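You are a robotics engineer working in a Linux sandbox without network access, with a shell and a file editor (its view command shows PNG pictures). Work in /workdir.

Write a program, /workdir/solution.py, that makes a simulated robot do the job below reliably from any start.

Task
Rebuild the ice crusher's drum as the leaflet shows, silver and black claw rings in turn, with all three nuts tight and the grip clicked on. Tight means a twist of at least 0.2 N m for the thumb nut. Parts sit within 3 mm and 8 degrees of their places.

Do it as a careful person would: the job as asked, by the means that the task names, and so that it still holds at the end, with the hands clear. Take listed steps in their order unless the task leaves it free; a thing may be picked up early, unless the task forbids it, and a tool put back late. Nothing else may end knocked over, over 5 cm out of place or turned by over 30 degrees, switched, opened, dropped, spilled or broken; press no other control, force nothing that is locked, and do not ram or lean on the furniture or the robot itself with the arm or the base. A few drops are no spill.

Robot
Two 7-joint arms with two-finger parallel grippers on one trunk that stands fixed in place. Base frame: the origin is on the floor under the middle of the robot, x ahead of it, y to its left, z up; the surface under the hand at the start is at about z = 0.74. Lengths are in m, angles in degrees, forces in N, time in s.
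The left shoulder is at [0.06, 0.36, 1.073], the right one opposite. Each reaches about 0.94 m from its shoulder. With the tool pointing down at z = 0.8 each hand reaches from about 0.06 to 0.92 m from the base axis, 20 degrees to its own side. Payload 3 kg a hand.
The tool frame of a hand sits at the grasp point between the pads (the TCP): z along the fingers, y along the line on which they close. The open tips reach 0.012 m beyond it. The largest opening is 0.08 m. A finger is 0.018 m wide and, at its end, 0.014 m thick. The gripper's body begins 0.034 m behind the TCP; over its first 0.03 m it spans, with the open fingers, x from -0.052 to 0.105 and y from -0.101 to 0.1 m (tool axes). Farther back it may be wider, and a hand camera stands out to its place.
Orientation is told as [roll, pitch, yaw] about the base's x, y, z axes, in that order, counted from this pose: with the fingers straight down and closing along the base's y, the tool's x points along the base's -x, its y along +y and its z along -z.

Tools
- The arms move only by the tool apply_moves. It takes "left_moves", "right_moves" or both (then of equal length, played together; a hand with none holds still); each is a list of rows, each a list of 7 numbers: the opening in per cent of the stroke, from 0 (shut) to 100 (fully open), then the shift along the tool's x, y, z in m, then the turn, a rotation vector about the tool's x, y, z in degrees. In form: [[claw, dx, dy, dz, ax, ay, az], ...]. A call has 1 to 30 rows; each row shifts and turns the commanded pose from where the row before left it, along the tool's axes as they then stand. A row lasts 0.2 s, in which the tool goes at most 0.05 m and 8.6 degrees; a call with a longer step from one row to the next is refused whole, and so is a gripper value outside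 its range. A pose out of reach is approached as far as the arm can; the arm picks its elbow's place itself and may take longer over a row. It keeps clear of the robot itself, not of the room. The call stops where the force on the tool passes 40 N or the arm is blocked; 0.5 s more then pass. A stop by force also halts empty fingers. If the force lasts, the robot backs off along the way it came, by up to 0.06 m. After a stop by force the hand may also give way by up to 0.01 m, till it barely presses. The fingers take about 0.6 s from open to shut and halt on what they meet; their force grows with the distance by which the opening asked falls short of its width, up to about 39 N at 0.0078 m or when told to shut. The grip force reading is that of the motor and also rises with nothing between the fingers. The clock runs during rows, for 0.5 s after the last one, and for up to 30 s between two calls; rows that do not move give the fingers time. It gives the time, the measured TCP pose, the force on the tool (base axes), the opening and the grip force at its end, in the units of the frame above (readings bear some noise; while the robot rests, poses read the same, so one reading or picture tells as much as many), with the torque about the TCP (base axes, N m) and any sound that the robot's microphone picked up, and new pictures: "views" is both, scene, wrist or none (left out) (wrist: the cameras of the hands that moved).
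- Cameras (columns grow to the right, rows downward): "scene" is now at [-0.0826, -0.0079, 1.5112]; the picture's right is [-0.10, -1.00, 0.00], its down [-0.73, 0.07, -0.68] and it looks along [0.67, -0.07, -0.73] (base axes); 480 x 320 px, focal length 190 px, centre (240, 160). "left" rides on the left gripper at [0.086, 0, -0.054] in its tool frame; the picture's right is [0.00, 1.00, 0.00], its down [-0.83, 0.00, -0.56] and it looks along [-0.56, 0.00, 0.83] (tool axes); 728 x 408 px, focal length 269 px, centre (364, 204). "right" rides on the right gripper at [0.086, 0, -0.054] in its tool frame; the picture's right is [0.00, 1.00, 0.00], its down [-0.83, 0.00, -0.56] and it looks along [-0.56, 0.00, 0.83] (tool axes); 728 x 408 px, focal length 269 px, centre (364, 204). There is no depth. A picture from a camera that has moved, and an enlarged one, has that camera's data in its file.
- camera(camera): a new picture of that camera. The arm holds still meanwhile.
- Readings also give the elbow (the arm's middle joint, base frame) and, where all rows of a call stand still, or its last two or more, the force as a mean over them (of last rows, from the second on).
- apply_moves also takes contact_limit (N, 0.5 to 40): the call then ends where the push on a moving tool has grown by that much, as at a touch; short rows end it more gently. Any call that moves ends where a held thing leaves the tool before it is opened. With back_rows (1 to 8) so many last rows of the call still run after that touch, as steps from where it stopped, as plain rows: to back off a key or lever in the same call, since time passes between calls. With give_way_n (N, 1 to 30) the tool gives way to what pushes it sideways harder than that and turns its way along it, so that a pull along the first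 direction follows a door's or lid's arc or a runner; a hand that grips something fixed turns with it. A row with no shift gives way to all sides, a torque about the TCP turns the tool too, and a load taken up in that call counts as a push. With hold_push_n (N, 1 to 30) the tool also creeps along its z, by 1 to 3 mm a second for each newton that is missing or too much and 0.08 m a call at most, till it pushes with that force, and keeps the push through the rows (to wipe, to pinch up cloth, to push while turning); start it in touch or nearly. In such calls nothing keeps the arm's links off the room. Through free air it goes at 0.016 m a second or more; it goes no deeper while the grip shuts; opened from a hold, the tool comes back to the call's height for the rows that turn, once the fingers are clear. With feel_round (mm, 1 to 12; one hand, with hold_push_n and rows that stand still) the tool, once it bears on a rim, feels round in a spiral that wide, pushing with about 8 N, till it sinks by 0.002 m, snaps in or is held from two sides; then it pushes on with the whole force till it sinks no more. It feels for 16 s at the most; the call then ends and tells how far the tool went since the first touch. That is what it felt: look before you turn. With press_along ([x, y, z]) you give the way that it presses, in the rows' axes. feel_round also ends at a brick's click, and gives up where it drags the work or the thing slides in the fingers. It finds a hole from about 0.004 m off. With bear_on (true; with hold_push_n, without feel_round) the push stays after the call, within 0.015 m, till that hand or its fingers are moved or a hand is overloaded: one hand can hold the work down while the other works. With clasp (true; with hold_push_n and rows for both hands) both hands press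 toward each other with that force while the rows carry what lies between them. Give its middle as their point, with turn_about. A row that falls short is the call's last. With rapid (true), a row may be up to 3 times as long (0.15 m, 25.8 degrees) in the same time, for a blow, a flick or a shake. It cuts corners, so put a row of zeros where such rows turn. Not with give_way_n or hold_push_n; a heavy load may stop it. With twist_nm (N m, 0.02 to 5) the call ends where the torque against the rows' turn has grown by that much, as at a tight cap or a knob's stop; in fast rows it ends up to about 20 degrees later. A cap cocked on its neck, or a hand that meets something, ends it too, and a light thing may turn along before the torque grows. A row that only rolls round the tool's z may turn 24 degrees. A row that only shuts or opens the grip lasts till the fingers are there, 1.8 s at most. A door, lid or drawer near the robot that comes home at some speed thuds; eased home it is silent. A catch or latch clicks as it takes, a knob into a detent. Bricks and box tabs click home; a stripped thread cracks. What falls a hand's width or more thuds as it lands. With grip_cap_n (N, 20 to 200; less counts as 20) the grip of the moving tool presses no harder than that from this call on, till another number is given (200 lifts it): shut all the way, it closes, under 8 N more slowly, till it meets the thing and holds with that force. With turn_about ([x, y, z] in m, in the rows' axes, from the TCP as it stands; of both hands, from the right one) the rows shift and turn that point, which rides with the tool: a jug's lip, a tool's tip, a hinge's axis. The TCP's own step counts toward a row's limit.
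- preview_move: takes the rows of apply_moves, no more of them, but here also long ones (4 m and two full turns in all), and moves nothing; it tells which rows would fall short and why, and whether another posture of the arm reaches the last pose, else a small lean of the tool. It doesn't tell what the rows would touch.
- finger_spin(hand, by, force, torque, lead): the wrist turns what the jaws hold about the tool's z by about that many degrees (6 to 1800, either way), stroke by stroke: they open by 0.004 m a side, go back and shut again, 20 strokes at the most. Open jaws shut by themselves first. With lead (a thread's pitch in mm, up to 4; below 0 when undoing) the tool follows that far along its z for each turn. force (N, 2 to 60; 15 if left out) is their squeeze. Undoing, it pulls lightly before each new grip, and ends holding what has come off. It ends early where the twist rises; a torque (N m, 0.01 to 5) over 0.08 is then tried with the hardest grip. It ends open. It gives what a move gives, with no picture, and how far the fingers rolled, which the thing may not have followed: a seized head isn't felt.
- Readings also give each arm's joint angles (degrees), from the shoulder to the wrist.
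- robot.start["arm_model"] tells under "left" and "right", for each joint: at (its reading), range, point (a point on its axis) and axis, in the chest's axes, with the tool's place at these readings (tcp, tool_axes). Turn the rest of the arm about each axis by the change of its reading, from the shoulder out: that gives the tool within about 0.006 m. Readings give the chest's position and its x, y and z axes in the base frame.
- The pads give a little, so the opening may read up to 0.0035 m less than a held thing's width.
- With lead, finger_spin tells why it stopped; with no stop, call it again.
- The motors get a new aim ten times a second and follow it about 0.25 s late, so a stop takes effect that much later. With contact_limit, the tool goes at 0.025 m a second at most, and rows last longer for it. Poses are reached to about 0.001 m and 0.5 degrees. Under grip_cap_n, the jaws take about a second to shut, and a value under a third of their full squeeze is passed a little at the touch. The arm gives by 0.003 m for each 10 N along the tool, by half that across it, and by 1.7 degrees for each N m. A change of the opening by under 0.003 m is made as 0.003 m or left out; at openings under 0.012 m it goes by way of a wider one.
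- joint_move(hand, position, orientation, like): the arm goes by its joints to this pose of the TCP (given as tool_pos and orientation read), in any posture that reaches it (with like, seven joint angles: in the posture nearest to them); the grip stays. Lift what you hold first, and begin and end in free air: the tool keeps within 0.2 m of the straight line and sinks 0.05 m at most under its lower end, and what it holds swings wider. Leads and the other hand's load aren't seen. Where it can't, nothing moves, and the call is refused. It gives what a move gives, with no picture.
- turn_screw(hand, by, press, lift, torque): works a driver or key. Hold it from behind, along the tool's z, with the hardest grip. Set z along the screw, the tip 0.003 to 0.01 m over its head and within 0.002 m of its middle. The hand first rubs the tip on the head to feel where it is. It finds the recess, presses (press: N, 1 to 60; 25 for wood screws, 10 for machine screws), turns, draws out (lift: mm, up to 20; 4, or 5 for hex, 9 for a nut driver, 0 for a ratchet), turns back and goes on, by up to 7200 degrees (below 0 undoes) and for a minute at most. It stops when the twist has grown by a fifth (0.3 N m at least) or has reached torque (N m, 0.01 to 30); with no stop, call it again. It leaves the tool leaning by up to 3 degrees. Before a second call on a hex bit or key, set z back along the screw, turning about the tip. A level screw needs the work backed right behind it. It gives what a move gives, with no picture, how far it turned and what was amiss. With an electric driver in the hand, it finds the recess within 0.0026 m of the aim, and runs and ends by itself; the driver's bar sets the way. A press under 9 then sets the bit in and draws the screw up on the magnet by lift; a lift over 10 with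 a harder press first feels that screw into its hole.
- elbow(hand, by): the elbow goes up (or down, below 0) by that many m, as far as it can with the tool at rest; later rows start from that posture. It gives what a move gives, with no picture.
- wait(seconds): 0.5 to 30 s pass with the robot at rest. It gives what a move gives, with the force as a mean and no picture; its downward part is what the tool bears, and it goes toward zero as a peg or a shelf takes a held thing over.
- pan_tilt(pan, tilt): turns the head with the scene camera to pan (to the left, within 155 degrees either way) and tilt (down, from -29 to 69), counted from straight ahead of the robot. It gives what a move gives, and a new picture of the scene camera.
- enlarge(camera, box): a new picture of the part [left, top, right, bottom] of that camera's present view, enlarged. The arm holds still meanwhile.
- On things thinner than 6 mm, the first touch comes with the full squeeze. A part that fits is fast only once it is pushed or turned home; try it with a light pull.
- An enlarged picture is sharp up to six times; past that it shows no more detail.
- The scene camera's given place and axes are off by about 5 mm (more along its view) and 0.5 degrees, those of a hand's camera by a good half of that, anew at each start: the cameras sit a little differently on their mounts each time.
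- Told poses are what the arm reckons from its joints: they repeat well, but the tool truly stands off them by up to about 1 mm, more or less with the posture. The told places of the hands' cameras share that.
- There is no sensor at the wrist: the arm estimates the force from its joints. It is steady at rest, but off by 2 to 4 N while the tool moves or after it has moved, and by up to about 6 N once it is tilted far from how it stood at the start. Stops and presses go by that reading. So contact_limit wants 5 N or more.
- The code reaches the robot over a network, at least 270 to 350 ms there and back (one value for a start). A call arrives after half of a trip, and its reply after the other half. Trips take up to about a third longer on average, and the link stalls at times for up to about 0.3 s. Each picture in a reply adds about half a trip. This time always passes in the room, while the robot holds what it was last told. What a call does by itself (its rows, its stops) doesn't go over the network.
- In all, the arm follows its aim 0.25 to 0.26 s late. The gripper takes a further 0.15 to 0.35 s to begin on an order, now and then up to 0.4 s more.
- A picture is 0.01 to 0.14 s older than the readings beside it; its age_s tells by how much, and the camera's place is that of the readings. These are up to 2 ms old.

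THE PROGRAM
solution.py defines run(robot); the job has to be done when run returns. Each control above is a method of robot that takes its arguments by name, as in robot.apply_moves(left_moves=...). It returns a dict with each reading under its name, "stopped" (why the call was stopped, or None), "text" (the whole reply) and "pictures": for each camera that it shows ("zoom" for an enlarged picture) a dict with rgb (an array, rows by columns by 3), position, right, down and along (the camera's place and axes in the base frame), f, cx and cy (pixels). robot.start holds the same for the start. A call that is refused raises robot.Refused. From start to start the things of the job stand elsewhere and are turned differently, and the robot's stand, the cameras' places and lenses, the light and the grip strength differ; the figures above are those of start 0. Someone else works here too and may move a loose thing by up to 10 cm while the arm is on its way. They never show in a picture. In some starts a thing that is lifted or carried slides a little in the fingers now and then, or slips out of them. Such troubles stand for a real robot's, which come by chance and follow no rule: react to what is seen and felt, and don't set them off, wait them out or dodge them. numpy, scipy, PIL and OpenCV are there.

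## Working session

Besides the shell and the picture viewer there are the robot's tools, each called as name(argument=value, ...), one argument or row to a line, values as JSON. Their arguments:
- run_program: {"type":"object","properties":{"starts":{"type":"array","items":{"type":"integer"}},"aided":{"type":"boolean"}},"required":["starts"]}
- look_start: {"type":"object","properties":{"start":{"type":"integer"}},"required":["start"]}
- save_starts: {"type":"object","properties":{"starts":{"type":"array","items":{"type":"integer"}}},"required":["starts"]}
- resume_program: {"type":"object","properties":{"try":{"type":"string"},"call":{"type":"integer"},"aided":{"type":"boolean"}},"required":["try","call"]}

Start 0 reads:
time_s: 0.0
left_tool_pos: [0.4992, 0.2327, 1.0867]
left_orientation: [0.0, 0.0, 0.0]
left_ft_force: [0.0, 0.0, 0.0]
left_torque: [0.0, 0.0, 0.0]
left_grip_width: 0.08
left_finger_force: 0.0
left_joint angles: [6.6, -16.5, 8.9, 134.0, 2.9, 62.3, 13.8]
left_elbow: [0.047, 0.3486, 1.3991]
right_tool_pos: [0.4944, -0.1579, 1.0045]
right_orientation: [0.1, 0.0, -0.1]
right_ft_force: [0.0, 0.0, 0.0]
right_torque: [0.0, 0.0, 0.0]
right_grip_width: 0.08
right_finger_force: 0.0
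right_joint angles: [19.3, -6.8, 5.5, 137.1, 0.9, 49.7, 24.4]
right_elbow: [0.099, -0.3381, 1.3971]
chest position: [0.0, -0.0, 1.073]
chest axes: [[1.0, -0.0002, 0.0], [0.0002, 1.0, 0.0], [0.0, 0.0, 1.0]]
head pan, tilt: [-5.5, 47.3]
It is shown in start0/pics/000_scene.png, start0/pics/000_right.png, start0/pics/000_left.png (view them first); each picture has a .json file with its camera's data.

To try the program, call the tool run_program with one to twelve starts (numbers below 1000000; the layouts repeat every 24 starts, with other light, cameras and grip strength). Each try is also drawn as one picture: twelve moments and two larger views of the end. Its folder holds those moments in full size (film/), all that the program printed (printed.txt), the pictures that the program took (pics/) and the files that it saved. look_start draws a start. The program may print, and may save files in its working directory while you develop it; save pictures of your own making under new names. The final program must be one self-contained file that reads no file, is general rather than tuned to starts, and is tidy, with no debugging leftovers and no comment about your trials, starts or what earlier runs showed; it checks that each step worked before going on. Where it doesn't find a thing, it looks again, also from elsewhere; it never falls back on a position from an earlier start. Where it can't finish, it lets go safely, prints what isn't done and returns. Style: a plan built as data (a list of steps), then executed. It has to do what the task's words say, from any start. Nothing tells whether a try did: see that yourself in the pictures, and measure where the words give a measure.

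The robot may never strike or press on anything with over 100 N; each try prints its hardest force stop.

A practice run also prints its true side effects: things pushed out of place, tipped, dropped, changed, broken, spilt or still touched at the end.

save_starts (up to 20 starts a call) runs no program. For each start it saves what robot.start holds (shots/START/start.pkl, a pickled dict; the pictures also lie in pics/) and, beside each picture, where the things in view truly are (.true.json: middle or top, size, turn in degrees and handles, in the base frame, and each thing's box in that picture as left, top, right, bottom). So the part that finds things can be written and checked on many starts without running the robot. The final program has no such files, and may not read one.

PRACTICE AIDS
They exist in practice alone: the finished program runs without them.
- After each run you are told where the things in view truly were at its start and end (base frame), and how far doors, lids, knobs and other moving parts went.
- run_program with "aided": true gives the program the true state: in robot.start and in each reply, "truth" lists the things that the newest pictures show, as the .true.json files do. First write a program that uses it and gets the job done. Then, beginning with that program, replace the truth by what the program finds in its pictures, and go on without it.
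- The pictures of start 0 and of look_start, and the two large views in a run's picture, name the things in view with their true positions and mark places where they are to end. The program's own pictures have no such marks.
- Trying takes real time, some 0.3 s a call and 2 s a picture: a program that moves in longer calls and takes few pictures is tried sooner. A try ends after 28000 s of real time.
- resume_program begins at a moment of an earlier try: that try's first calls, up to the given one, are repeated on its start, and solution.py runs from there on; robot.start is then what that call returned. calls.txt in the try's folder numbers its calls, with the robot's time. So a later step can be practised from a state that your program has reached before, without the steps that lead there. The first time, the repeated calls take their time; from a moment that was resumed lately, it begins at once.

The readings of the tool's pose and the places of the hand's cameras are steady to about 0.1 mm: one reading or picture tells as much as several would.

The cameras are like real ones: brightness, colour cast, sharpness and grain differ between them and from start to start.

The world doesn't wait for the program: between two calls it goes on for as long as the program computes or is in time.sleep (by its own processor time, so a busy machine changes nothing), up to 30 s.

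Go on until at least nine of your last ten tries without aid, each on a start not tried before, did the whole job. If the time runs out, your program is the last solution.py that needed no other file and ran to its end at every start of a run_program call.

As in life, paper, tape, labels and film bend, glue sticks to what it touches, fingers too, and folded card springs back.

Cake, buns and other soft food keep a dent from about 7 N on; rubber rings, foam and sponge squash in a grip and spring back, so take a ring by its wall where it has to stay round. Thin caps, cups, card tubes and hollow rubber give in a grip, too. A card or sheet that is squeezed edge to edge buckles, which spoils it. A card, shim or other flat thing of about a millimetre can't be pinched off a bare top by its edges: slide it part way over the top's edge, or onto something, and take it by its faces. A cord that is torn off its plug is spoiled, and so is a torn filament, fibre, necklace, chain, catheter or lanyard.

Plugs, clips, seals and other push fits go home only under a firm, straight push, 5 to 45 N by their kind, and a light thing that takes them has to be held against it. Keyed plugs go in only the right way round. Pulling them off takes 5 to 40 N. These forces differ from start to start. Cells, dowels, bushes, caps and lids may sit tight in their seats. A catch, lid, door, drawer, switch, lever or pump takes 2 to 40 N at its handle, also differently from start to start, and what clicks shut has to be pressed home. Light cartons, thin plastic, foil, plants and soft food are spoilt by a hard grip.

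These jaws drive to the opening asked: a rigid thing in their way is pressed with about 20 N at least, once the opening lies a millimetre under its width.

```bash
cd /workdir; ls -laR . | head -50; cat start0/pics/*.json; nproc; free -g; python3 -V
```

```text
.:
total 16
drwxr-xr-x  4 agent agent 4096 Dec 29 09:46 .
drwxr-xr-x 22 root  root  4096 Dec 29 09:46 ..
drwxr-xr-x  2 agent agent 4096 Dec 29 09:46 pics
drwxr-xr-x  3 agent agent 4096 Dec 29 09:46 start0

./pics:
total 8
drwxr-xr-x 2 agent agent 4096 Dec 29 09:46 .
drwxr-xr-x 4 agent agent 4096 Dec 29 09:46 ..

./start0:
total 12
drwxr-xr-x 3 agent agent 4096 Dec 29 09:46 .
drwxr-xr-x 4 agent agent 4096 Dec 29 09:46 ..
drwxr-xr-x 2 agent agent 4096 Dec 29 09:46 pics

./start0/pics:
total 1128
drwxr-xr-x 2 agent agent   4096 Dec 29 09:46 .
drwxr-xr-x 3 agent agent   4096 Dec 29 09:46 ..
-rw-r--r-- 1 agent agent    196 Jan  1  1970 000_left.json
-rw-r--r-- 1 agent agent 388124 Jan  1  1970 000_left.png
-rw-r--r-- 1 agent agent    195 Jan  1  1970 000_right.json
-rw-r--r-- 1 agent agent 486280 Jan  1  1970 000_right.png
-rw-r--r-- 1 agent agent    197 Jan  1  1970 000_scene.json
-rw-r--r-- 1 agent agent 254761 Jan  1  1970 000_scene.png
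{"position": [0.4131, 0.2322, 1.1403], "right": [-0.0014, 1.0, -0.0007], "down": [0.8269, 0.0016, 0.5625], "along": [0.5625, 0.0002, -0.8269], "f": 268.9, "cx": 364.0, "cy": 204.0, "age_s": 0.036}{"position": [0.4078, -0.1597, 1.0576], "right": [0.0003, 1.0, 0.001], "down": [0.8265, -0.0008, 0.5629], "along": [0.5629, 0.0007, -0.8266], "f": 268.9, "cx": 364.0, "cy": 204.0, "age_s": 0.022}{"position": [-0.0826, -0.0079, 1.5112], "right": [-0.0966, -0.9953, 0.0], "down": [-0.7316, 0.071, -0.678], "along": [0.6749, -0.0655, -0.735], "f": 190.3, "cx": 240.0, "cy": 160.0, "age_s": 0.03}2
               total        used        free      shared  buff/cache   available
Mem:               3           0           3           0           0           3
Swap:              0           0           0
Python 3.13.15
```

View /workdir/start0/pics/000_scene.png

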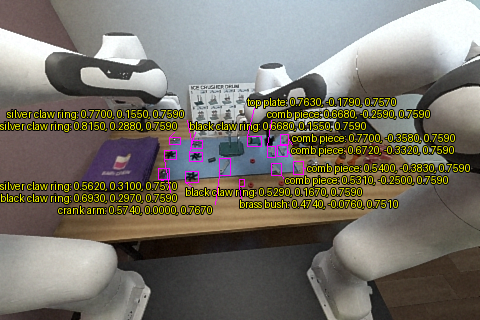

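View /workdir/start0/pics/000_right.png

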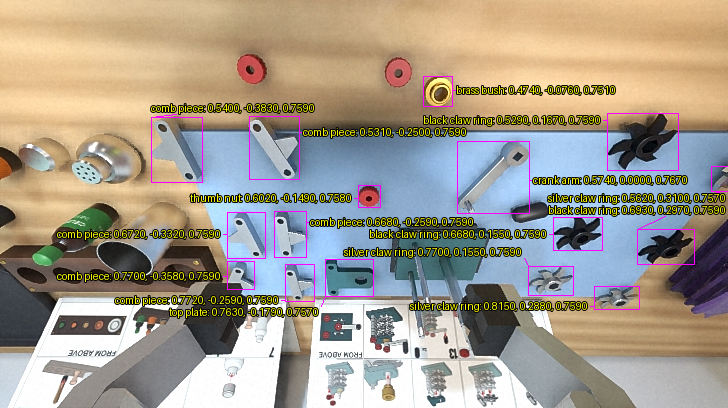

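View /workdir/start0/pics/000_left.png

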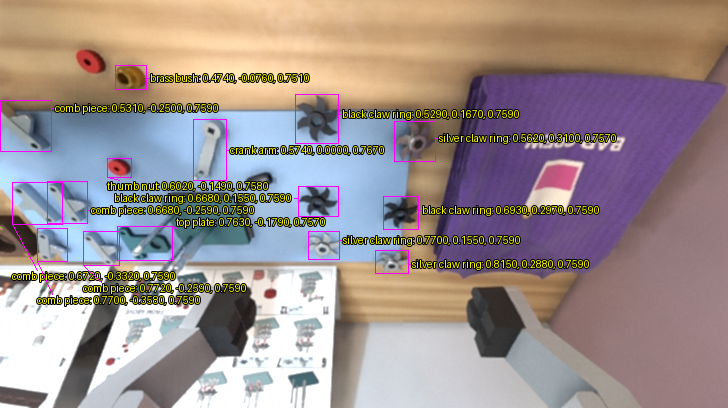

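save_starts(
  starts=[0,1,2,3,4,5,6,7,8,9,10,11],
)

```text
shots/0: start.pkl, pics/000_scene.true.json, pics/000_right.true.json, pics/000_left.true.json
shots/1: start.pkl, pics/000_scene.true.json, pics/000_right.true.json, pics/000_left.true.json
shots/2: start.pkl, pics/000_scene.true.json, pics/000_right.true.json, pics/000_left.true.json
shots/3: start.pkl, pics/000_scene.true.json, pics/000_right.true.json, pics/000_left.true.json
shots/4: start.pkl, pics/000_scene.true.json, pics/000_right.true.json, pics/000_left.true.json
shots/5: start.pkl, pics/000_scene.true.json, pics/000_right.true.json, pics/000_left.true.json
shots/6: start.pkl, pics/000_scene.true.json, pics/000_right.true.json, pics/000_left.true.json
shots/7: start.pkl, pics/000_scene.true.json, pics/000_right.true.json, pics/000_left.true.json
shots/8: start.pkl, pics/000_scene.true.json, pics/000_right.true.json, pics/000_left.true.json
shots/9: start.pkl, pics/000_scene.true.json, pics/000_right.true.json, pics/000_left.true.json
shots/10: start.pkl, pics/000_scene.true.json, pics/000_right.true.json, pics/000_left.true.json
shots/11: start.pkl, pics/000_scene.true.json, pics/000_right.true.json, pics/000_left.true.json
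```

look_start(
  start=1,
)

```text
time_s: 0.0
left_tool_pos: [0.5361, 0.3082, 1.0887]
left_orientation: [-0.1, -0.1, 0.0]
left_ft_force: [0.0, 0.0, 0.0]
left_torque: [0.0, 0.0, 0.0]
left_grip_width: 0.0799
left_finger_force: 0.0
left_joint angles: [0.3, -12.6, 5.5, 130.0, 1.4, 62.5, 5.1]
left_elbow: [0.0709, 0.3521, 1.3989]
right_tool_pos: [0.5065, -0.1348, 1.0195]
right_orientation: [0.0, 0.0, 0.0]
right_ft_force: [0.0, 0.0, 0.0]
right_torque: [0.0, 0.0, 0.0]
right_grip_width: 0.0799
right_finger_force: 0.1
right_joint angles: [21.8, -4.5, 4.9, 132.0, 0.5, 52.6, 26.4]
right_elbow: [0.1101, -0.332, 1.395]
chest position: [-0.0001, 0.0001, 1.073]
chest axes: [[1.0, -0.0002, 0.0], [0.0002, 1.0, 0.0], [0.0, 0.0, 1.0]]
head pan, tilt: [2.2, 45.6]
pictures: runs/002_start1/pics/000_scene.png, runs/002_start1/pics/000_right.png, runs/002_start1/pics/000_left.png
```

```bash
cd /workdir; ls -R shots/0; cat shots/0/pics/000_right.true.json; echo; cat shots/0/pics/000_scene.true.json; echo; python3 -c "
import pickle
d=pickle.load(open('shots/0/start.pkl','rb'))
for k,v in d.items():
    if k=='pictures':
        for c,p in v.items(): print(c,{a:(b if a!='rgb' else b.shape) for a,b in p.items()})
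    else: print(k,':',v)
"; pip list 2>/dev/null
```

```text
shots/0:
pics
start.pkl

shots/0/pics:
000_left.json
000_left.png
000_left.true.json
000_right.json
000_right.png
000_right.true.json
000_scene.json
000_scene.png
000_scene.true.json
{"time_s": 0.0, "things": [{"name": "silver claw ring", "centre": [0.562, 0.31, 0.757], "size": [0.066, 0.065, 0.014], "yaw": 13.0, "tilt": 19, "foot_top_z": [0.737, 0.777], "box": [711, 166, 728, 191]}, {"name": "comb piece", "centre": [0.531, -0.25, 0.759], "size": [0.04, 0.075, 0.014], "yaw": -66.0, "tilt": 0, "foot_top_z": [0.752, 0.766], "box": [249, 116, 299, 179]}, {"name": "black claw ring", "centre": [0.668, 0.155, 0.759], "size": [0.065, 0.066, 0.014], "yaw": -73.0, "tilt": 0, "foot_top_z": [0.752, 0.766], "box": [553, 217, 602, 250]}, {"name": "comb piece", "centre": [0.54, -0.383, 0.759], "size": [0.04, 0.075, 0.014], "yaw": 97.0, "tilt": 0, "foot_top_z": [0.752, 0.766], "box": [151, 117, 202, 182]}, {"name": "silver claw ring", "centre": [0.815, 0.288, 0.759], "size": [0.066, 0.065, 0.014], "yaw": -88.0, "tilt": 4, "foot_top_z": [0.75, 0.768], "box": [594, 286, 639, 309]}, {"name": "comb piece", "centre": [0.668, -0.259, 0.759], "size": [0.04, 0.075, 0.014], "yaw": -92.0, "tilt": 0, "foot_top_z": [0.752, 0.766], "box": [274, 211, 306, 257]}, {"name": "black claw ring", "centre": [0.529, 0.167, 0.759], "size": [0.065, 0.066, 0.014], "yaw": 13.0, "tilt": 0, "foot_top_z": [0.752, 0.766], "box": [607, 113, 678, 170]}, {"name": "comb piece", "centre": [0.672, -0.332, 0.759], "size": [0.04, 0.075, 0.014], "yaw": 99.0, "tilt": 0, "foot_top_z": [0.752, 0.766], "box": [227, 212, 265, 258]}, {"name": "silver claw ring", "centre": [0.77, 0.155, 0.759], "size": [0.066, 0.065, 0.014], "yaw": -22.0, "tilt": 0, "foot_top_z": [0.752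, 0.766], "box": [528, 266, 573, 295]}, {"name": "comb piece", "centre": [0.772, -0.259, 0.759], "size": [0.04, 0.075, 0.014], "yaw": -86.0, "tilt": 0, "foot_top_z": [0.752, 0.766], "box": [285, 264, 314, 301]}, {"name": "black claw ring", "centre": [0.693, 0.297, 0.759], "size": [0.065, 0.066, 0.014], "yaw": 17.0, "tilt": 0, "foot_top_z": [0.752, 0.766], "box": [637, 229, 694, 264]}, {"name": "comb piece", "centre": [0.77, -0.358, 0.759], "size": [0.04, 0.075, 0.014], "yaw": -120.0, "tilt": 0, "foot_top_z": [0.752, 0.766], "box": [227, 261, 254, 289]}, {"name": "top plate", "centre": [0.763, -0.179, 0.757], "size": [0.078, 0.078, 0.01], "yaw": -90.0, "tilt": 0, "foot_top_z": [0.752, 0.762], "box": [325, 259, 373, 296]}, {"name": "brass bush", "centre": [0.474, -0.076, 0.751], "size": [0.028, 0.028, 0.022], "yaw": -75.0, "tilt": 180, "foot_top_z": [0.74, 0.762], "box": [423, 76, 452, 106]}, {"name": "crank arm", "centre": [0.574, 0.0, 0.767], "size": [0.102, 0.023, 0.03], "yaw": 149.0, "tilt": 0, "foot_top_z": [0.752, 0.782], "box": [457, 141, 529, 213]}, {"name": "thumb nut", "centre": [0.602, -0.149, 0.758], "size": [0.027, 0.027, 0.012], "yaw": 123.0, "tilt": 0, "foot_top_z": [0.752, 0.764], "box": [358, 185, 380, 207]}]}
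{"time_s": 0.0, "things": [{"name": "silver claw ring", "centre": [0.562, 0.31, 0.757], "size": [0.066, 0.065, 0.014], "yaw": 13.0, "tilt": 19, "foot_top_z": [0.737, 0.777], "box": [158, 168, 169, 179]}, {"name": "comb piece", "centre": [0.531, -0.25, 0.759], "size": [0.04, 0.075, 0.014], "yaw": -66.0, "tilt": 0, "foot_top_z": [0.752, 0.766], "box": [271, 163, 281, 175]}, {"name": "black claw ring", "centre": [0.668, 0.155, 0.759], "size": [0.065, 0.066, 0.014], "yaw": -73.0, "tilt": 0, "foot_top_z": [0.752, 0.766], "box": [189, 152, 202, 161]}, {"name": "comb piece", "centre": [0.54, -0.383, 0.759], "size": [0.04, 0.075, 0.014], "yaw": 97.0, "tilt": 0, "foot_top_z": [0.752, 0.766], "box": [293, 161, 303, 174]}, {"name": "silver claw ring", "centre": [0.815, 0.288, 0.759], "size": [0.066, 0.065, 0.014], "yaw": -88.0, "tilt": 4, "foot_top_z": [0.75, 0.768], "box": [169, 137, 180, 144]}, {"name": "comb piece", "centre": [0.668, -0.259, 0.759], "size": [0.04, 0.075, 0.014], "yaw": -92.0, "tilt": 0, "foot_top_z": [0.752, 0.766], "box": [267, 146, 275, 157]}, {"name": "black claw ring", "centre": [0.529, 0.167, 0.759], "size": [0.065, 0.066, 0.014], "yaw": 13.0, "tilt": 0, "foot_top_z": [0.752, 0.766], "box": [185, 171, 198, 182]}, {"name": "comb piece", "centre": [0.672, -0.332, 0.759], "size": [0.04, 0.075, 0.014], "yaw": 99.0, "tilt": 0, "foot_top_z": [0.752, 0.766], "box": [277, 145, 287, 156]}, {"name": "silver claw ring", "centre": [0.77, 0.155, 0.759], "size": [0.066, 0.065, 0.014], "yaw": -22.0, "tilt": 0, "foot_top_z": [0.752, 0.766], "box": [191, 140, 202, 148]}, {"name": "comb piece", "centre": [0.772, -0.259, 0.759], "size": [0.04, 0.075, 0.014], "yaw": -86.0, "tilt": 0, "foot_top_z": [0.752, 0.766]}, {"name": "black claw ring", "centre": [0.693, 0.297, 0.759], "size":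 [0.065, 0.066, 0.014], "yaw": 17.0, "tilt": 0, "foot_top_z": [0.752, 0.766], "box": [164, 150, 176, 159]}, {"name": "comb piece", "centre": [0.77, -0.358, 0.759], "size": [0.04, 0.075, 0.014], "yaw": -120.0, "tilt": 0, "foot_top_z": [0.752, 0.766], "box": [280, 134, 288, 144]}, {"name": "top plate", "centre": [0.763, -0.179, 0.757], "size": [0.078, 0.078, 0.01], "yaw": -90.0, "tilt": 0, "foot_top_z": [0.752, 0.762], "box": [247, 136, 261, 146]}, {"name": "brass bush", "centre": [0.474, -0.076, 0.751], "size": [0.028, 0.028, 0.022], "yaw": -75.0, "tilt": 180, "foot_top_z": [0.74, 0.762], "box": [239, 179, 244, 186]}, {"name": "crank arm", "centre": [0.574, 0.0, 0.767], "size": [0.102, 0.023, 0.03], "yaw": 149.0, "tilt": 0, "foot_top_z": [0.752, 0.782], "box": [219, 158, 230, 175]}, {"name": "thumb nut", "centre": [0.602, -0.149, 0.758], "size": [0.027, 0.027, 0.012], "yaw": 123.0, "tilt": 0, "foot_top_z": [0.752, 0.764]}]}
stopped : None
text : time_s: 0.0
left_tool_pos: [0.4992, 0.2327, 1.0867]
left_orientation: [0.0, 0.0, 0.0]
left_ft_force: [0.0, 0.0, 0.0]
left_torque: [0.0, 0.0, 0.0]
left_grip_width: 0.08
left_finger_force: 0.0
left_joint angles: [6.6, -16.5, 8.9, 134.0, 2.9, 62.3, 13.8]
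left_elbow: [0.047, 0.3486, 1.3991]
right_tool_pos: [0.4944, -0.1579, 1.0045]
right_orientation: [0.1, 0.0, -0.1]
right_ft_force: [0.0, 0.0, 0.0]
right_torque: [0.0, 0.0, 0.0]
right_grip_width: 0.08
right_finger_force: 0.0
right_joint angles: [19.3, -6.8, 5.5, 137.1, 0.9, 49.7, 24.4]
right_elbow: [0.099, -0.3381, 1.3971]
chest position: [0.0, -0.0, 1.073]
chest axes: [[1.0, -0.0002, 0.0], [0.0002, 1.0, 0.0], [0.0, 0.0, 1.0]]
head pan, tilt: [-5.5, 47.3]
time_s : 0.0
left_tool_pos : [0.4992, 0.2327, 1.0867]
left_orientation : [0.0, 0.0, 0.0]
left_ft_force : [0.0, 0.0, 0.0]
left_torque : [0.0, 0.0, 0.0]
left_grip_width : 0.08
left_finger_force : 0.0
left_joint angles : [6.6, -16.5, 8.9, 134.0, 2.9, 62.3, 13.8]
left_elbow : [0.047, 0.3486, 1.3991]
right_tool_pos : [0.4944, -0.1579, 1.0045]
right_orientation : [0.1, 0.0, -0.1]
right_ft_force : [0.0, 0.0, 0.0]
right_torque : [0.0, 0.0, 0.0]
right_grip_width : 0.08
right_finger_force : 0.0
right_joint angles : [19.3, -6.8, 5.5, 137.1, 0.9, 49.7, 24.4]
right_elbow : [0.099, -0.3381, 1.3971]
chest position : [0.0, -0.0, 1.073]
chest axes : [[1.0, -0.0002, 0.0], [0.0002, 1.0, 0.0], [0.0, 0.0, 1.0]]
head pan, tilt : [-5.5, 47.3]
scene {'position': array([-0.0826, -0.0079,  1.5112]), 'right': array([-0.0966, -0.9953,  0.    ]), 'down': array([-0.7316,  0.071 , -0.678 ]), 'along': array([ 0.6749, -0.0655, -0.735 ]), 'f': 190.3, 'cx': 240.0, 'cy': 160.0, 'age_s': 0.03, 'rgb': (320, 480, 3)}
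right {'position': array([ 0.4078, -0.1597,  1.0576]), 'right': array([3.e-04, 1.e+00, 1.e-03]), 'down': array([ 8.265e-01, -8.000e-04,  5.629e-01]), 'along': array([ 5.629e-01,  7.000e-04, -8.266e-01]), 'f': 268.9, 'cx': 364.0, 'cy': 204.0, 'age_s': 0.022, 'rgb': (408, 728, 3)}
left {'position': array([0.4131, 0.2322, 1.1403]), 'right': array([-1.4e-03,  1.0e+00, -7.0e-04]), 'down': array([0.8269, 0.0016, 0.5625]), 'along': array([ 5.625e-01,  2.000e-04, -8.269e-01]), 'f': 268.9, 'cx': 364.0, 'cy': 204.0, 'age_s': 0.036, 'rgb': (408, 728, 3)}
arm_model : {'left': {'at': [6.63, -16.45, 8.89, 133.96, 2.88, 62.33, 13.8], 'range': [[-164.0, 164.0], [-99.0, 99.0], [-164.0, 164.0], [6.0, 174.0], [-164.0, 164.0], [-33.0, 179.0], [-209.0, 119.0]], 'point': [[0.06, 0.36, 0.0], [0.06, 0.36, 0.0], [-0.0289, 0.3703, 0.3031], [0.0473, 0.3486, 0.3261], [0.4137, 0.2541, 0.2208], [0.4137, 0.2541, 0.2208], [0.4991, 0.233, 0.1138]], 'axis': [[0.0, 0.0, -1.0], [0.1155, 0.9933, 0.0], [0.2813, -0.0327, -0.9591], [0.2614, 0.9643, 0.0438], [-0.8599, 0.212, 0.4643], [0.239, 0.971, -0.0008], [0.0001, 0.0008, 1.0]], 'slides': [False, False, False, False, False, False, False], 'tcp': [0.4991, 0.2329, 0.0138], 'tool_axes': [[-1.0, 0.0004, 0.0001], [0.0004, 1.0, -0.0008], [-0.0001, -0.0008, -1.0]]}, 'right': {'at': [19.33, -6.82, 5.54, 137.06, 0.92, 49.68, 24.35], 'range': [[-164.0, 164.0], [-99.0, 99.0], [-164.0, 164.0], [6.0, 174.0], [-164.0, 164.0], [-33.0, 179.0], [-209.0, 119.0]], 'point': [[0.06, -0.36, 0.0], [0.06, -0.36, 0.0], [0.0246, -0.3724, 0.3138], [0.0989, -0.3379, 0.3235], [0.4141, -0.1944, 0.1383], [0.4141, -0.1944, 0.1383], [0.4944, -0.1581, 0.0314]], 'axis': [[0.0, 0.0, 1.0], [-0.331, 0.9436, 0.0], [-0.1121, -0.0393, 0.9929], [-0.42, 0.9075, -0.0115], [0.6956, 0.3138, -0.6463], [-0.4106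, 0.9118, 0.0008], [0.0007, 0.0011, -1.0]], 'slides': [False, False, False, False, False, False, False], 'tcp': [0.4944, -0.158, -0.0686], 'tool_axes': [[-1.0, 0.002, -0.0007], [0.002, 1.0, 0.0011], [0.0007, 0.0011, -1.0]]}}
```

View /workdir/runs/002_start1/pics/000_right.png

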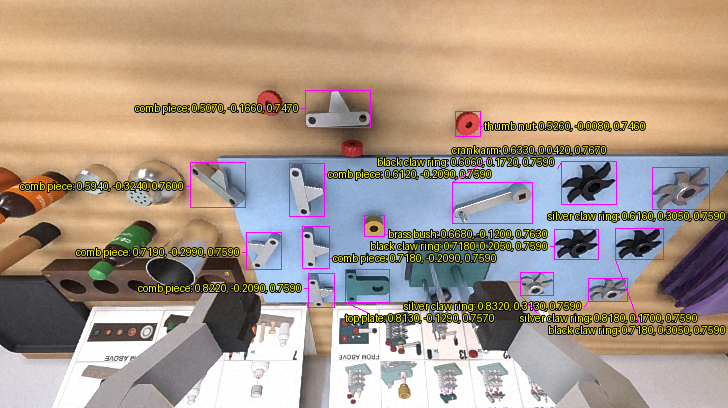

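```bash
mkdir -p /workdir/dev; cd /workdir; cat > dev/base.py <<'EOF'
import numpy as np, cv2, pickle
from scipy.spatial.transform import Rotation as Rot
R0 = np.diag([-1.0, 1.0, -1.0])
def rpy(o):
    return Rot.from_euler('xyz', o, degrees=True).as_matrix() @ R0
class Arm:
    def __init__(s, robot, side):
        s.robot, s.side = robot, side
        s.read(robot.start); s.claw = 100
    def read(s, r):
        s.r = r
        s.p = np.array(r[s.side+'_tool_pos']); s.R = rpy(r[s.side+'_orientation'])
    def go(s, p, R, claw=None, step=0.04, **kw):
        if claw is not None: s.claw = claw
        p = np.array(p, float)
        rv = Rot.from_matrix(s.R.T @ R).as_rotvec()
        n = int(max(1, np.ceil(np.linalg.norm(p-s.p)/step), np.ceil(np.degrees(np.linalg.norm(rv))/8)))
        rows = []; Rc = s.R.copy()
        for i in range(n):
            d = Rc.T @ (p-s.p)/n
            rows.append([s.claw, *d, *np.degrees(rv/n)])
            Rc = Rc @ Rot.from_rotvec(rv/n).as_matrix()
        for i in range(0, n, 30):
            r = s.robot.apply_moves(**{s.side+'_moves': [list(map(float,x)) for x in rows[i:i+30]]}, **kw)
        s.read(r); print(s.side, s.p, r[s.side+'_orientation'], r['stopped'])
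        return r
def save(name, pic):
    cv2.imwrite(name+'.png', pic['rgb'][:, :, ::-1]); pickle.dump(pic, open(name+'.pkl','wb'))
EOF
cat dev/base.py > solution.py; cat >> solution.py <<'EOF'
def run(robot):
    A = Arm(robot, 'right')
    A.go([0.62,-0.05,1.08], rpy([0,-25,0]))
    r = robot.camera(camera='right'); print(r['text']); save('v0', r['pictures']['right'])
    k=0
    for y in (0,102,204):
        for x in (182,364):
            r = robot.enlarge(camera='right', box=[x,y,x+182,y+102]); save('z%d'%k, r['pictures']['zoom']); k+=1
    print({a:(b if a!='rgb' else b.shape) for a,b in r['pictures']['zoom'].items()})
    print(r['text'])
EOF
```

```text
(no output)
```

run_program(
  starts=[0],
  aided=true,
)

```text
start 0: the program ran to its end; ended at 5 s after 8 calls; force stops 0; side effects: none; picture: runs/003_start0/film.png
truly, at the start (base frame, m): silver claw ring middle [0.562, 0.31, 0.757], turned 13.0 degrees; comb piece middle [0.531, -0.25, 0.759], turned -66.0 degrees; black claw ring middle [0.668, 0.155, 0.759], turned -73.0 degrees; comb piece middle [0.54, -0.383, 0.759], turned 97.0 degrees; silver claw ring middle [0.815, 0.288, 0.759], turned -88.0 degrees; comb piece middle [0.668, -0.259, 0.759], turned -92.0 degrees; black claw ring middle [0.529, 0.167, 0.759], turned 13.0 degrees; comb piece middle [0.672, -0.332, 0.759], turned 99.0 degrees; silver claw ring middle [0.77, 0.155, 0.759], turned -22.0 degrees; comb piece middle [0.772, -0.259, 0.759], turned -86.0 degrees; black claw ring middle [0.693, 0.297, 0.759], turned 17.0 degrees; comb piece middle [0.77, -0.358, 0.759], turned -120.0 degrees; top plate middle [0.763, -0.179, 0.757], turned -90.0 degrees; brass bush middle [0.474, -0.076, 0.751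], turned -75.0 degrees; crank arm middle [0.574, 0.0, 0.767], turned 149.0 degrees; thumb nut middle [0.602, -0.149, 0.758], turned 123.0 degrees
truly, at the end (base frame, m): silver claw ring middle [0.562, 0.31, 0.757], turned 13.0 degrees; comb piece middle [0.531, -0.25, 0.759], turned -66.0 degrees; black claw ring middle [0.668, 0.155, 0.759], turned -73.0 degrees; comb piece middle [0.54, -0.383, 0.759], turned 97.0 degrees; silver claw ring middle [0.815, 0.288, 0.759], turned -88.0 degrees; comb piece middle [0.668, -0.259, 0.759], turned -92.0 degrees; black claw ring middle [0.529, 0.167, 0.759], turned 13.0 degrees; comb piece middle [0.672, -0.332, 0.759], turned 99.0 degrees; silver claw ring middle [0.77, 0.155, 0.759], turned -22.0 degrees; comb piece middle [0.772, -0.259, 0.759], turned -86.0 degrees; black claw ring middle [0.693, 0.297, 0.759], turned 17.0 degrees; comb piece middle [0.77, -0.358, 0.759], turned -120.0 degrees; top plate middle [0.763, -0.179, 0.757], turned -90.0 degrees; brass bush middle [0.474, -0.076, 0.751], turned -75.0 degrees; crank arm middle [0.574, 0.0, 0.767], turned 149.0 degrees; thumb nut middle [0.602, -0.149, 0.758], turned 123.0 degrees
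right [ 0.62   -0.0497  1.08  ] [-0.1, -24.8, -0.1] None
taken
{'position': array([ 0.5187, -0.0519,  1.092 ]), 'right': array([-1.3e-03,  1.0e+00,  9.0e-04]), 'down': array([ 5.132e-01, -1.000e-04,  8.582e-01]), 'along': array([ 0.8582,  0.0015, -0.5132]), 'f': 1075.7, 'cx': 0.0, 'cy': 0.0, 'age_s': 0.025, 'rgb': (408, 728, 3)}
4.00 times; it has an f, cx and cy of its own
```

```bash
cd /workdir; ls -R runs/003_start0; cat runs/003_start0/calls.txt
```

```text
runs/003_start0:
calls.txt
film
film.png
pics
printed.txt
solution.py
v0.pkl
v0.png
z0.pkl
z0.png
z1.pkl
z1.png
z2.pkl
z2.png
z3.pkl
z3.png
z4.pkl
z4.png
z5.pkl
z5.png

runs/003_start0/film:
00_0s.png
01_0s.png
02_0s.png
03_0s.png
04_0s.png
05_0s.png
06_5s.png
07_5s.png
08_5s.png
09_5s.png
10_5s.png
11_5s.png

runs/003_start0/pics:
000_left.json
000_left.png
000_right.json
000_right.png
000_scene.json
000_scene.png
002_right.json
002_right.png
003_zoom.json
003_zoom.png
004_zoom.json
004_zoom.png
005_zoom.json
005_zoom.png
006_zoom.json
006_zoom.png
007_zoom.json
007_zoom.png
008_zoom.json
008_zoom.png
1 1.7 s apply_moves
2 2.0 s camera
3 2.5 s enlarge
4 3.0 s enlarge
5 3.5 s enlarge
6 4.0 s enlarge
7 4.5 s enlarge
8 5.0 s enlarge
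```

View /workdir/runs/003_start0/film.png

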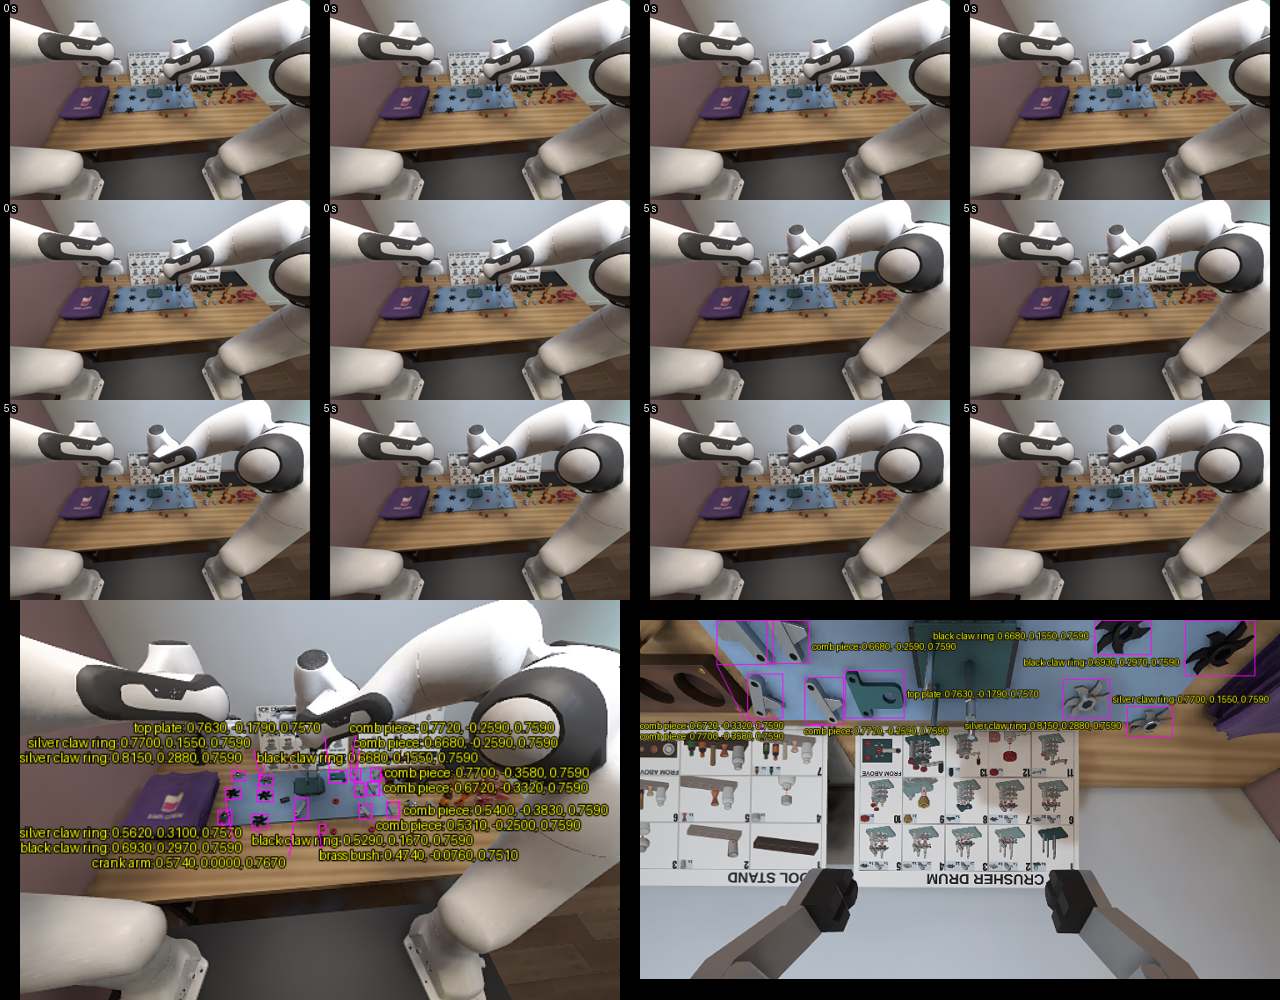

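```bash
cd /workdir/runs/003_start0; python3 -c "
import cv2,numpy as np
z=[cv2.imread('z%d.png'%k) for k in range(6)]
im=np.vstack([np.hstack(z[2:4]),np.hstack(z[4:6])])[::-1,::-1]
cv2.imwrite('/workdir/dev/leaf.png',cv2.resize(im[:720,170:1250],None,fx=1.6,fy=1.6,interpolation=cv2.INTER_CUBIC))
"
```

```text
(no output)
```

View /workdir/dev/leaf.png

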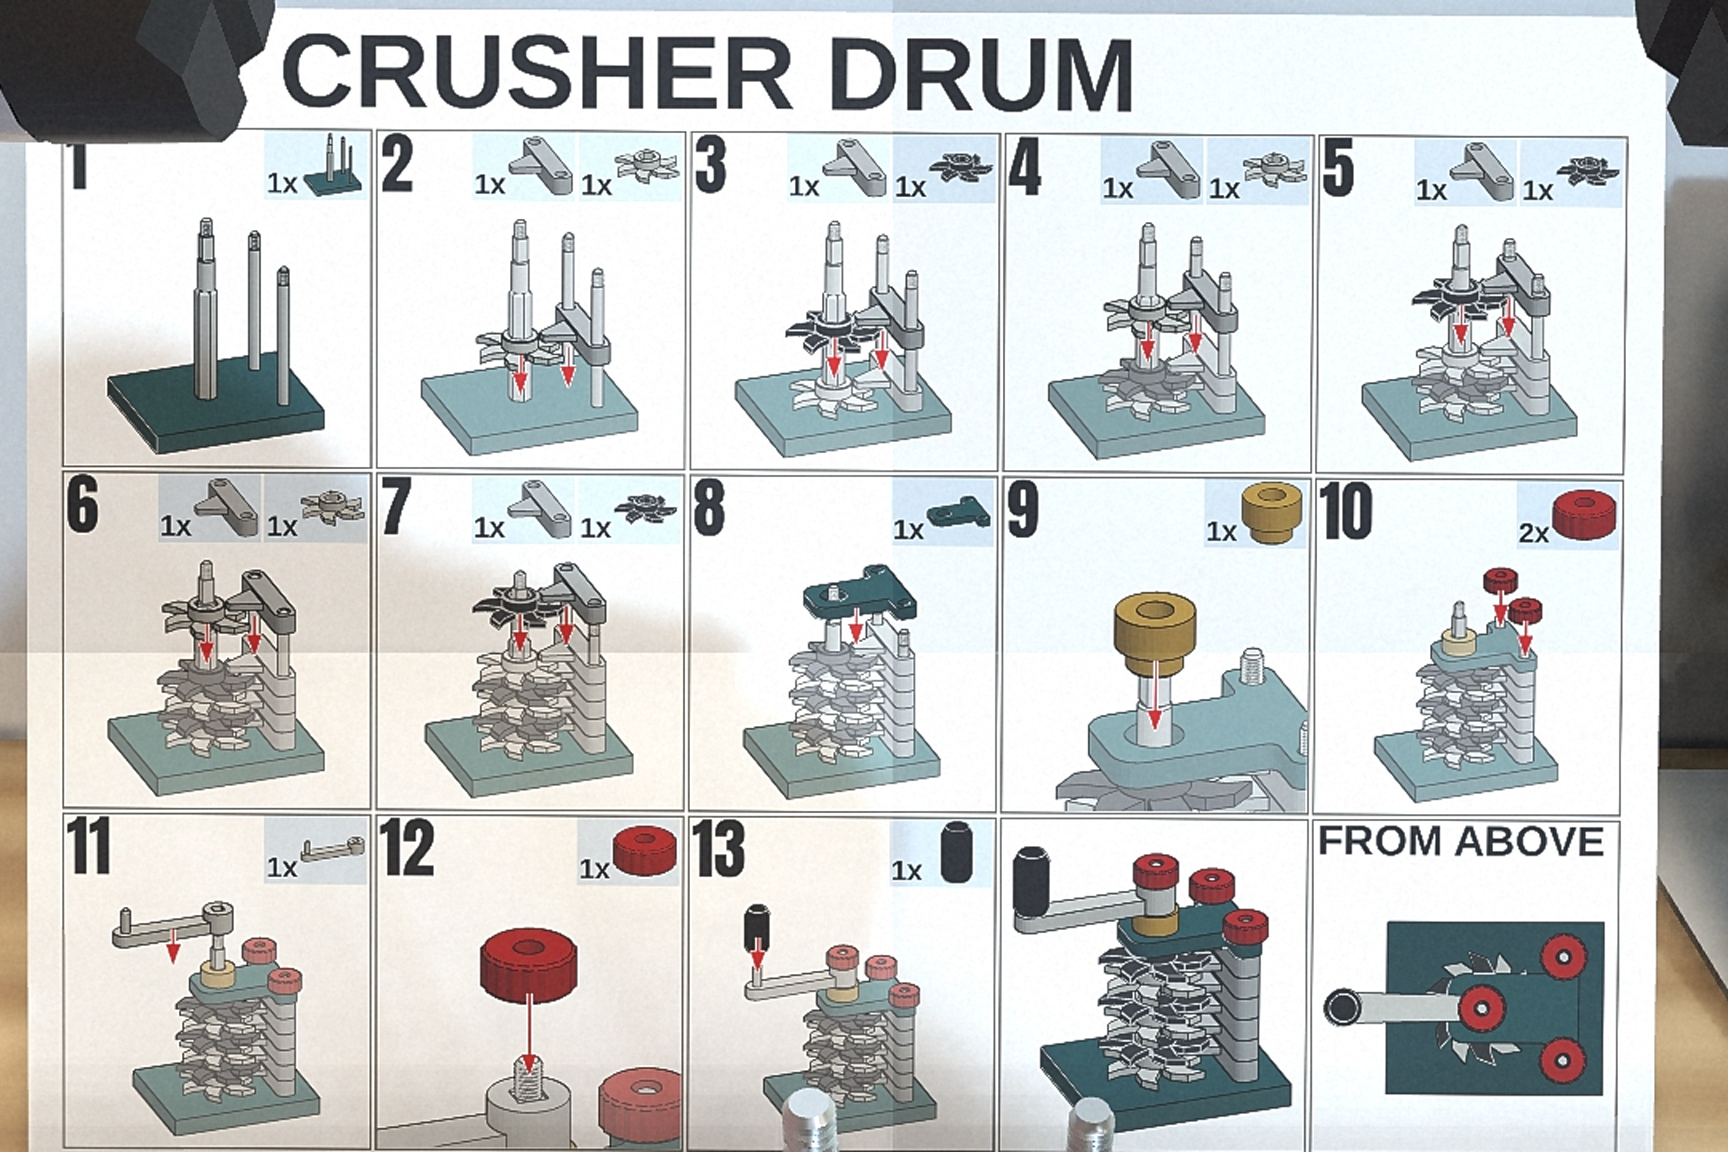

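```bash
cd /workdir; cat > dev/tr.py <<'EOF'
import json,glob,sys
def things(s):
    T={}
    for c in ('scene','right','left'):
        for t in json.load(open(f'/workdir/shots/{s}/pics/000_{c}.true.json'))['things']:
            T[(t['name'],tuple(t['centre']))]=t
    return sorted(T.values(),key=lambda t:t['name'])
if __name__=='__main__':
  for s in sys.argv[1:]:
    print('---',s)
    print(' | '.join('%s %s y%d t%d'%(''.join(w[0] for w in t['name'].split()),','.join('%d'%round(1000*c) for c in t['centre']),t['yaw'],t['tilt']) for t in things(s)))
EOF
python3 dev/tr.py 0 1 2 3 4 5 6 7 8 9 10 11; python3 -c "
import sys; sys.path.insert(0,'dev')
from tr import *
S={}
for s in range(12):
    for t in things(s): S.setdefault(t['name'],set()).add((tuple(t['size']),tuple(t.keys())))
for k,v in S.items(): print(k,v)
"
```

```text
--- 0
bcr 668,155,759 y-73 t0 | bcr 529,167,759 y13 t0 | bcr 693,297,759 y17 t0 | bb 474,-76,751 y-75 t180 | cp 531,-250,759 y-66 t0 | cp 540,-383,759 y97 t0 | cp 668,-259,759 y-92 t0 | cp 672,-332,759 y99 t0 | cp 772,-259,759 y-86 t0 | cp 770,-358,759 y-120 t0 | ca 574,0,767 y149 t0 | scr 562,310,757 y13 t19 | scr 815,288,759 y-88 t4 | scr 770,155,759 y-22 t0 | tn 602,-149,758 y123 t0 | tp 763,-179,757 y-90 t0
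--- 1
bcr 718,205,759 y-73 t0 | bcr 606,172,759 y116 t0 | bcr 718,305,759 y-5 t0 | bb 668,-120,763 y37 t0 | cp 612,-209,759 y-87 t0 | cp 594,-324,760 y-35 t21 | cp 718,-209,759 y-92 t0 | cp 507,-166,747 y2 t0 | cp 822,-209,759 y-86 t0 | cp 719,-299,759 y55 t0 | ca 633,42,767 y114 t0 | scr 616,305,759 y-90 t0 | scr 832,313,759 y79 t0 | scr 818,170,759 y-18 t0 | tn 526,-8,746 y113 t0 | tp 813,-129,757 y-90 t0
--- 2
bcr 668,255,759 y-73 t0 | bcr 549,272,759 y-83 t0 | bcr 668,355,759 y-5 t0 | bb 596,-239,763 y-158 t0 | cp 520,-175,760 y120 t20 | cp 582,-73,759 y-94 t0 | cp 651,-148,759 y9 t0 | cp 681,-227,759 y81 t0 | cp 772,-159,759 y-86 t0 | cp 774,-231,759 y-93 t0 | ca 504,172,765 y18 t12 | scr 548,380,759 y154 t0 | scr 793,393,759 y-120 t0 | scr 770,255,759 y-22 t0 | tn 452,-12,746 y-102 t0 | tp 763,-79,757 y-90 t0
--- 3
bcr 661,251,759 y-178 t0 | bcr 554,229,759 y102 t0 | bcr 645,346,759 y-37 t0 | bb 528,-157,763 y173 t0 | cp 545,-239,759 y-111 t0 | cp 511,-327,751 y-123 t12 | cp 483,-10,747 y-131 t0 | cp 641,-249,759 y-70 t0 | cp 738,-218,759 y104 t0 | cp 774,-281,759 y-93 t0 | ca 657,113,767 y157 t0 | scr 512,333,757 y-105 t21 | scr 817,308,759 y-167 t4 | scr 763,170,759 y-107 t0 | tn 461,-95,746 y29 t0 | tp 763,-129,757 y-90 t0
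--- 4
bcr 651,90,759 y109 t0 | bcr 524,162,759 y63 t0 | bcr 668,189,759 y93 t0 | bb 469,-86,751 y-117 t0 | cp 562,-259,759 y-87 t0 | cp 564,-331,759 y-94 t0 | cp 464,-312,747 y55 t0 | cp 668,-331,759 y-88 t0 | cp 772,-259,759 y-86 t0 | cp 774,-331,759 y-93 t0 | ca 513,10,766 y-133 t18 | scr 554,280,759 y-33 t0 | scr 784,301,759 y130 t4 | scr 780,193,759 y-99 t0 | tn 584,-143,758 y3 t0 | tp 763,-179,757 y-90 t0
--- 5
bcr 668,255,759 y-73 t0 | bcr 578,237,759 y178 t0 | bcr 668,355,759 y-5 t0 | bb 488,-150,751 y49 t0 | cp 562,-159,759 y-87 t0 | cp 530,-233,759 y56 t0 | cp 677,-247,759 y-92 t0 | cp 490,-59,747 y12 t0 | cp 772,-159,759 y-86 t0 | cp 774,-231,759 y-93 t0 | ca 523,153,767 y-166 t0 | scr 508,395,756 y-160 t18 | scr 770,355,759 y-56 t0 | scr 770,255,759 y-22 t0 | tn 526,61,758 y18 t0 | tp 763,-79,757 y-90 t0
--- 6
bcr 668,155,759 y-73 t0 | bcr 527,138,759 y-7 t0 | bcr 668,255,759 y-5 t0 | bb 553,-210,763 y-175 t0 | cp 529,-261,759 y-93 t0 | cp 564,-331,759 y-94 t0 | cp 668,-259,759 y-92 t0 | cp 668,-331,759 y-88 t0 | cp 772,-259,759 y-86 t0 | cp 776,-363,759 y168 t0 | ca 727,64,767 y-177 t0 | scr 554,258,759 y-74 t0 | scr 764,284,759 y-20 t0 | scr 770,155,759 y-22 t0 | tn 511,-50,753 y-110 t44 | tp 763,-179,757 y-90 t0
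--- 7
bcr 718,105,759 y-73 t0 | bcr 625,81,759 y99 t0 | bcr 718,205,759 y-5 t0 | bb 650,-174,763 y10 t0 | cp 568,-103,759 y-62 t0 | cp 530,-380,747 y96 t0 | cp 512,-279,747 y8 t0 | cp 643,-391,759 y62 t0 | cp 822,-309,759 y-86 t0 | cp 759,-414,759 y85 t0 | ca 639,-13,767 y-29 t0 | scr 599,218,759 y158 t0 | scr 873,222,758 y163 t20 | scr 820,105,759 y-22 t0 | tn 690,-294,758 y-71 t0 | tp 813,-229,757 y-90 t0
--- 8
bcr 673,65,759 y82 t0 | bcr 554,55,759 y121 t0 | bcr 673,241,759 y-31 t0 | bb 619,-138,763 y169 t0 | cp 584,-225,759 y-178 t0 | cp 454,-273,747 y-29 t0 | cp 454,-373,747 y26 t0 | cp 642,-377,759 y72 t0 | cp 775,-210,759 y-73 t0 | cp 745,-393,759 y176 t0 | ca 577,-54,767 y-121 t0 | scr 566,205,759 y-90 t0 | scr 816,230,759 y4 t3 | scr 770,105,759 y-22 t0 | tn 554,-367,758 y81 t0 | tp 675,-219,757 y-178 t0
--- 9
bcr 668,105,759 y-73 t0 | bcr 566,105,759 y-39 t0 | bcr 668,205,759 y-5 t0 | bb 485,-161,751 y165 t0 | cp 574,-125,759 y-81 t0 | cp 514,-396,759 y53 t0 | cp 668,-309,759 y-92 t0 | cp 668,-381,759 y-88 t0 | cp 772,-309,759 y-86 t0 | cp 774,-381,759 y-93 t0 | ca 561,-30,767 y-145 t0 | scr 521,232,759 y-40 t4 | scr 784,218,759 y-21 t0 | scr 770,105,759 y-22 t0 | tn 460,-107,746 y112 t0 | tp 763,-229,757 y-90 t0
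--- 10
bcr 642,187,759 y177 t0 | bcr 536,267,759 y-76 t0 | bcr 725,281,759 y175 t0 | bb 692,-88,763 y44 t0 | cp 470,-275,747 y-48 t0 | cp 455,-144,747 y68 t0 | cp 668,-159,759 y-92 t0 | cp 620,-258,759 y-49 t0 | cp 772,-159,759 y-86 t0 | cp 774,-231,759 y-93 t0 | ca 550,99,767 y-168 t0 | scr 559,396,759 y-22 t0 | scr 763,397,759 y-107 t0 | scr 743,178,759 y80 t0 | tn 535,-146,758 y161 t0 | tp 763,-78,757 y-90 t0
--- 11
bcr 668,255,759 y-73 t0 | bcr 541,217,759 y9 t0 | bcr 668,355,759 y-5 t0 | bb 468,41,751 y-111 t0 | cp 658,-83,759 y-171 t0 | cp 672,-255,759 y-167 t0 | cp 668,-159,759 y-92 t0 | cp 476,-63,747 y76 t0 | cp 772,-159,759 y-86 t0 | cp 758,-249,759 y-162 t0 | ca 611,89,767 y85 t0 | scr 566,355,759 y-90 t0 | scr 799,379,759 y-31 t0 | scr 774,226,759 y120 t0 | tn 585,-67,758 y-22 t0 | tp 775,-71,757 y-180 t0
black claw ring {((0.065, 0.066, 0.014), ('name', 'centre', 'size', 'yaw', 'tilt', 'foot_top_z', 'box'))}
brass bush {((0.028, 0.028, 0.022), ('name', 'centre', 'size', 'yaw', 'tilt', 'foot_top_z')), ((0.028, 0.028, 0.022), ('name', 'centre', 'size', 'yaw', 'tilt', 'foot_top_z', 'box'))}
comb piece {((0.04, 0.075, 0.014), ('name', 'centre', 'size', 'yaw', 'tilt', 'foot_top_z', 'box')), ((0.04, 0.075, 0.014), ('name', 'centre', 'size', 'yaw', 'tilt', 'foot_top_z'))}
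crank arm {((0.102, 0.023, 0.03), ('name', 'centre', 'size', 'yaw', 'tilt', 'foot_top_z', 'box'))}
silver claw ring {((0.066, 0.065, 0.014), ('name', 'centre', 'size', 'yaw', 'tilt', 'foot_top_z', 'box'))}
thumb nut {((0.027, 0.027, 0.012), ('name', 'centre', 'size', 'yaw', 'tilt', 'foot_top_z')), ((0.027, 0.027, 0.012), ('name', 'centre', 'size', 'yaw', 'tilt', 'foot_top_z', 'box'))}
top plate {((0.078, 0.078, 0.01), ('name', 'centre', 'size', 'yaw', 'tilt', 'foot_top_z', 'box'))}
```

```bash
cd /workdir; python3 -c "
import cv2,numpy as np,pickle
ims=[pickle.load(open(f'shots/{s}/start.pkl','rb'))['pictures']['right']['rgb'][::-1,::-1,::-1] if 'pictures' in pickle.load(open(f'shots/{s}/start.pkl','rb')) else None for s in range(12)]
cv2.imwrite('dev/m1.png',np.vstack([np.hstack(ims[i:i+2]) for i in (0,2,4)]))
cv2.imwrite('dev/m2.png',np.vstack([np.hstack(ims[i:i+2]) for i in (6,8,10)]))
"
```

```text
(no output)
```

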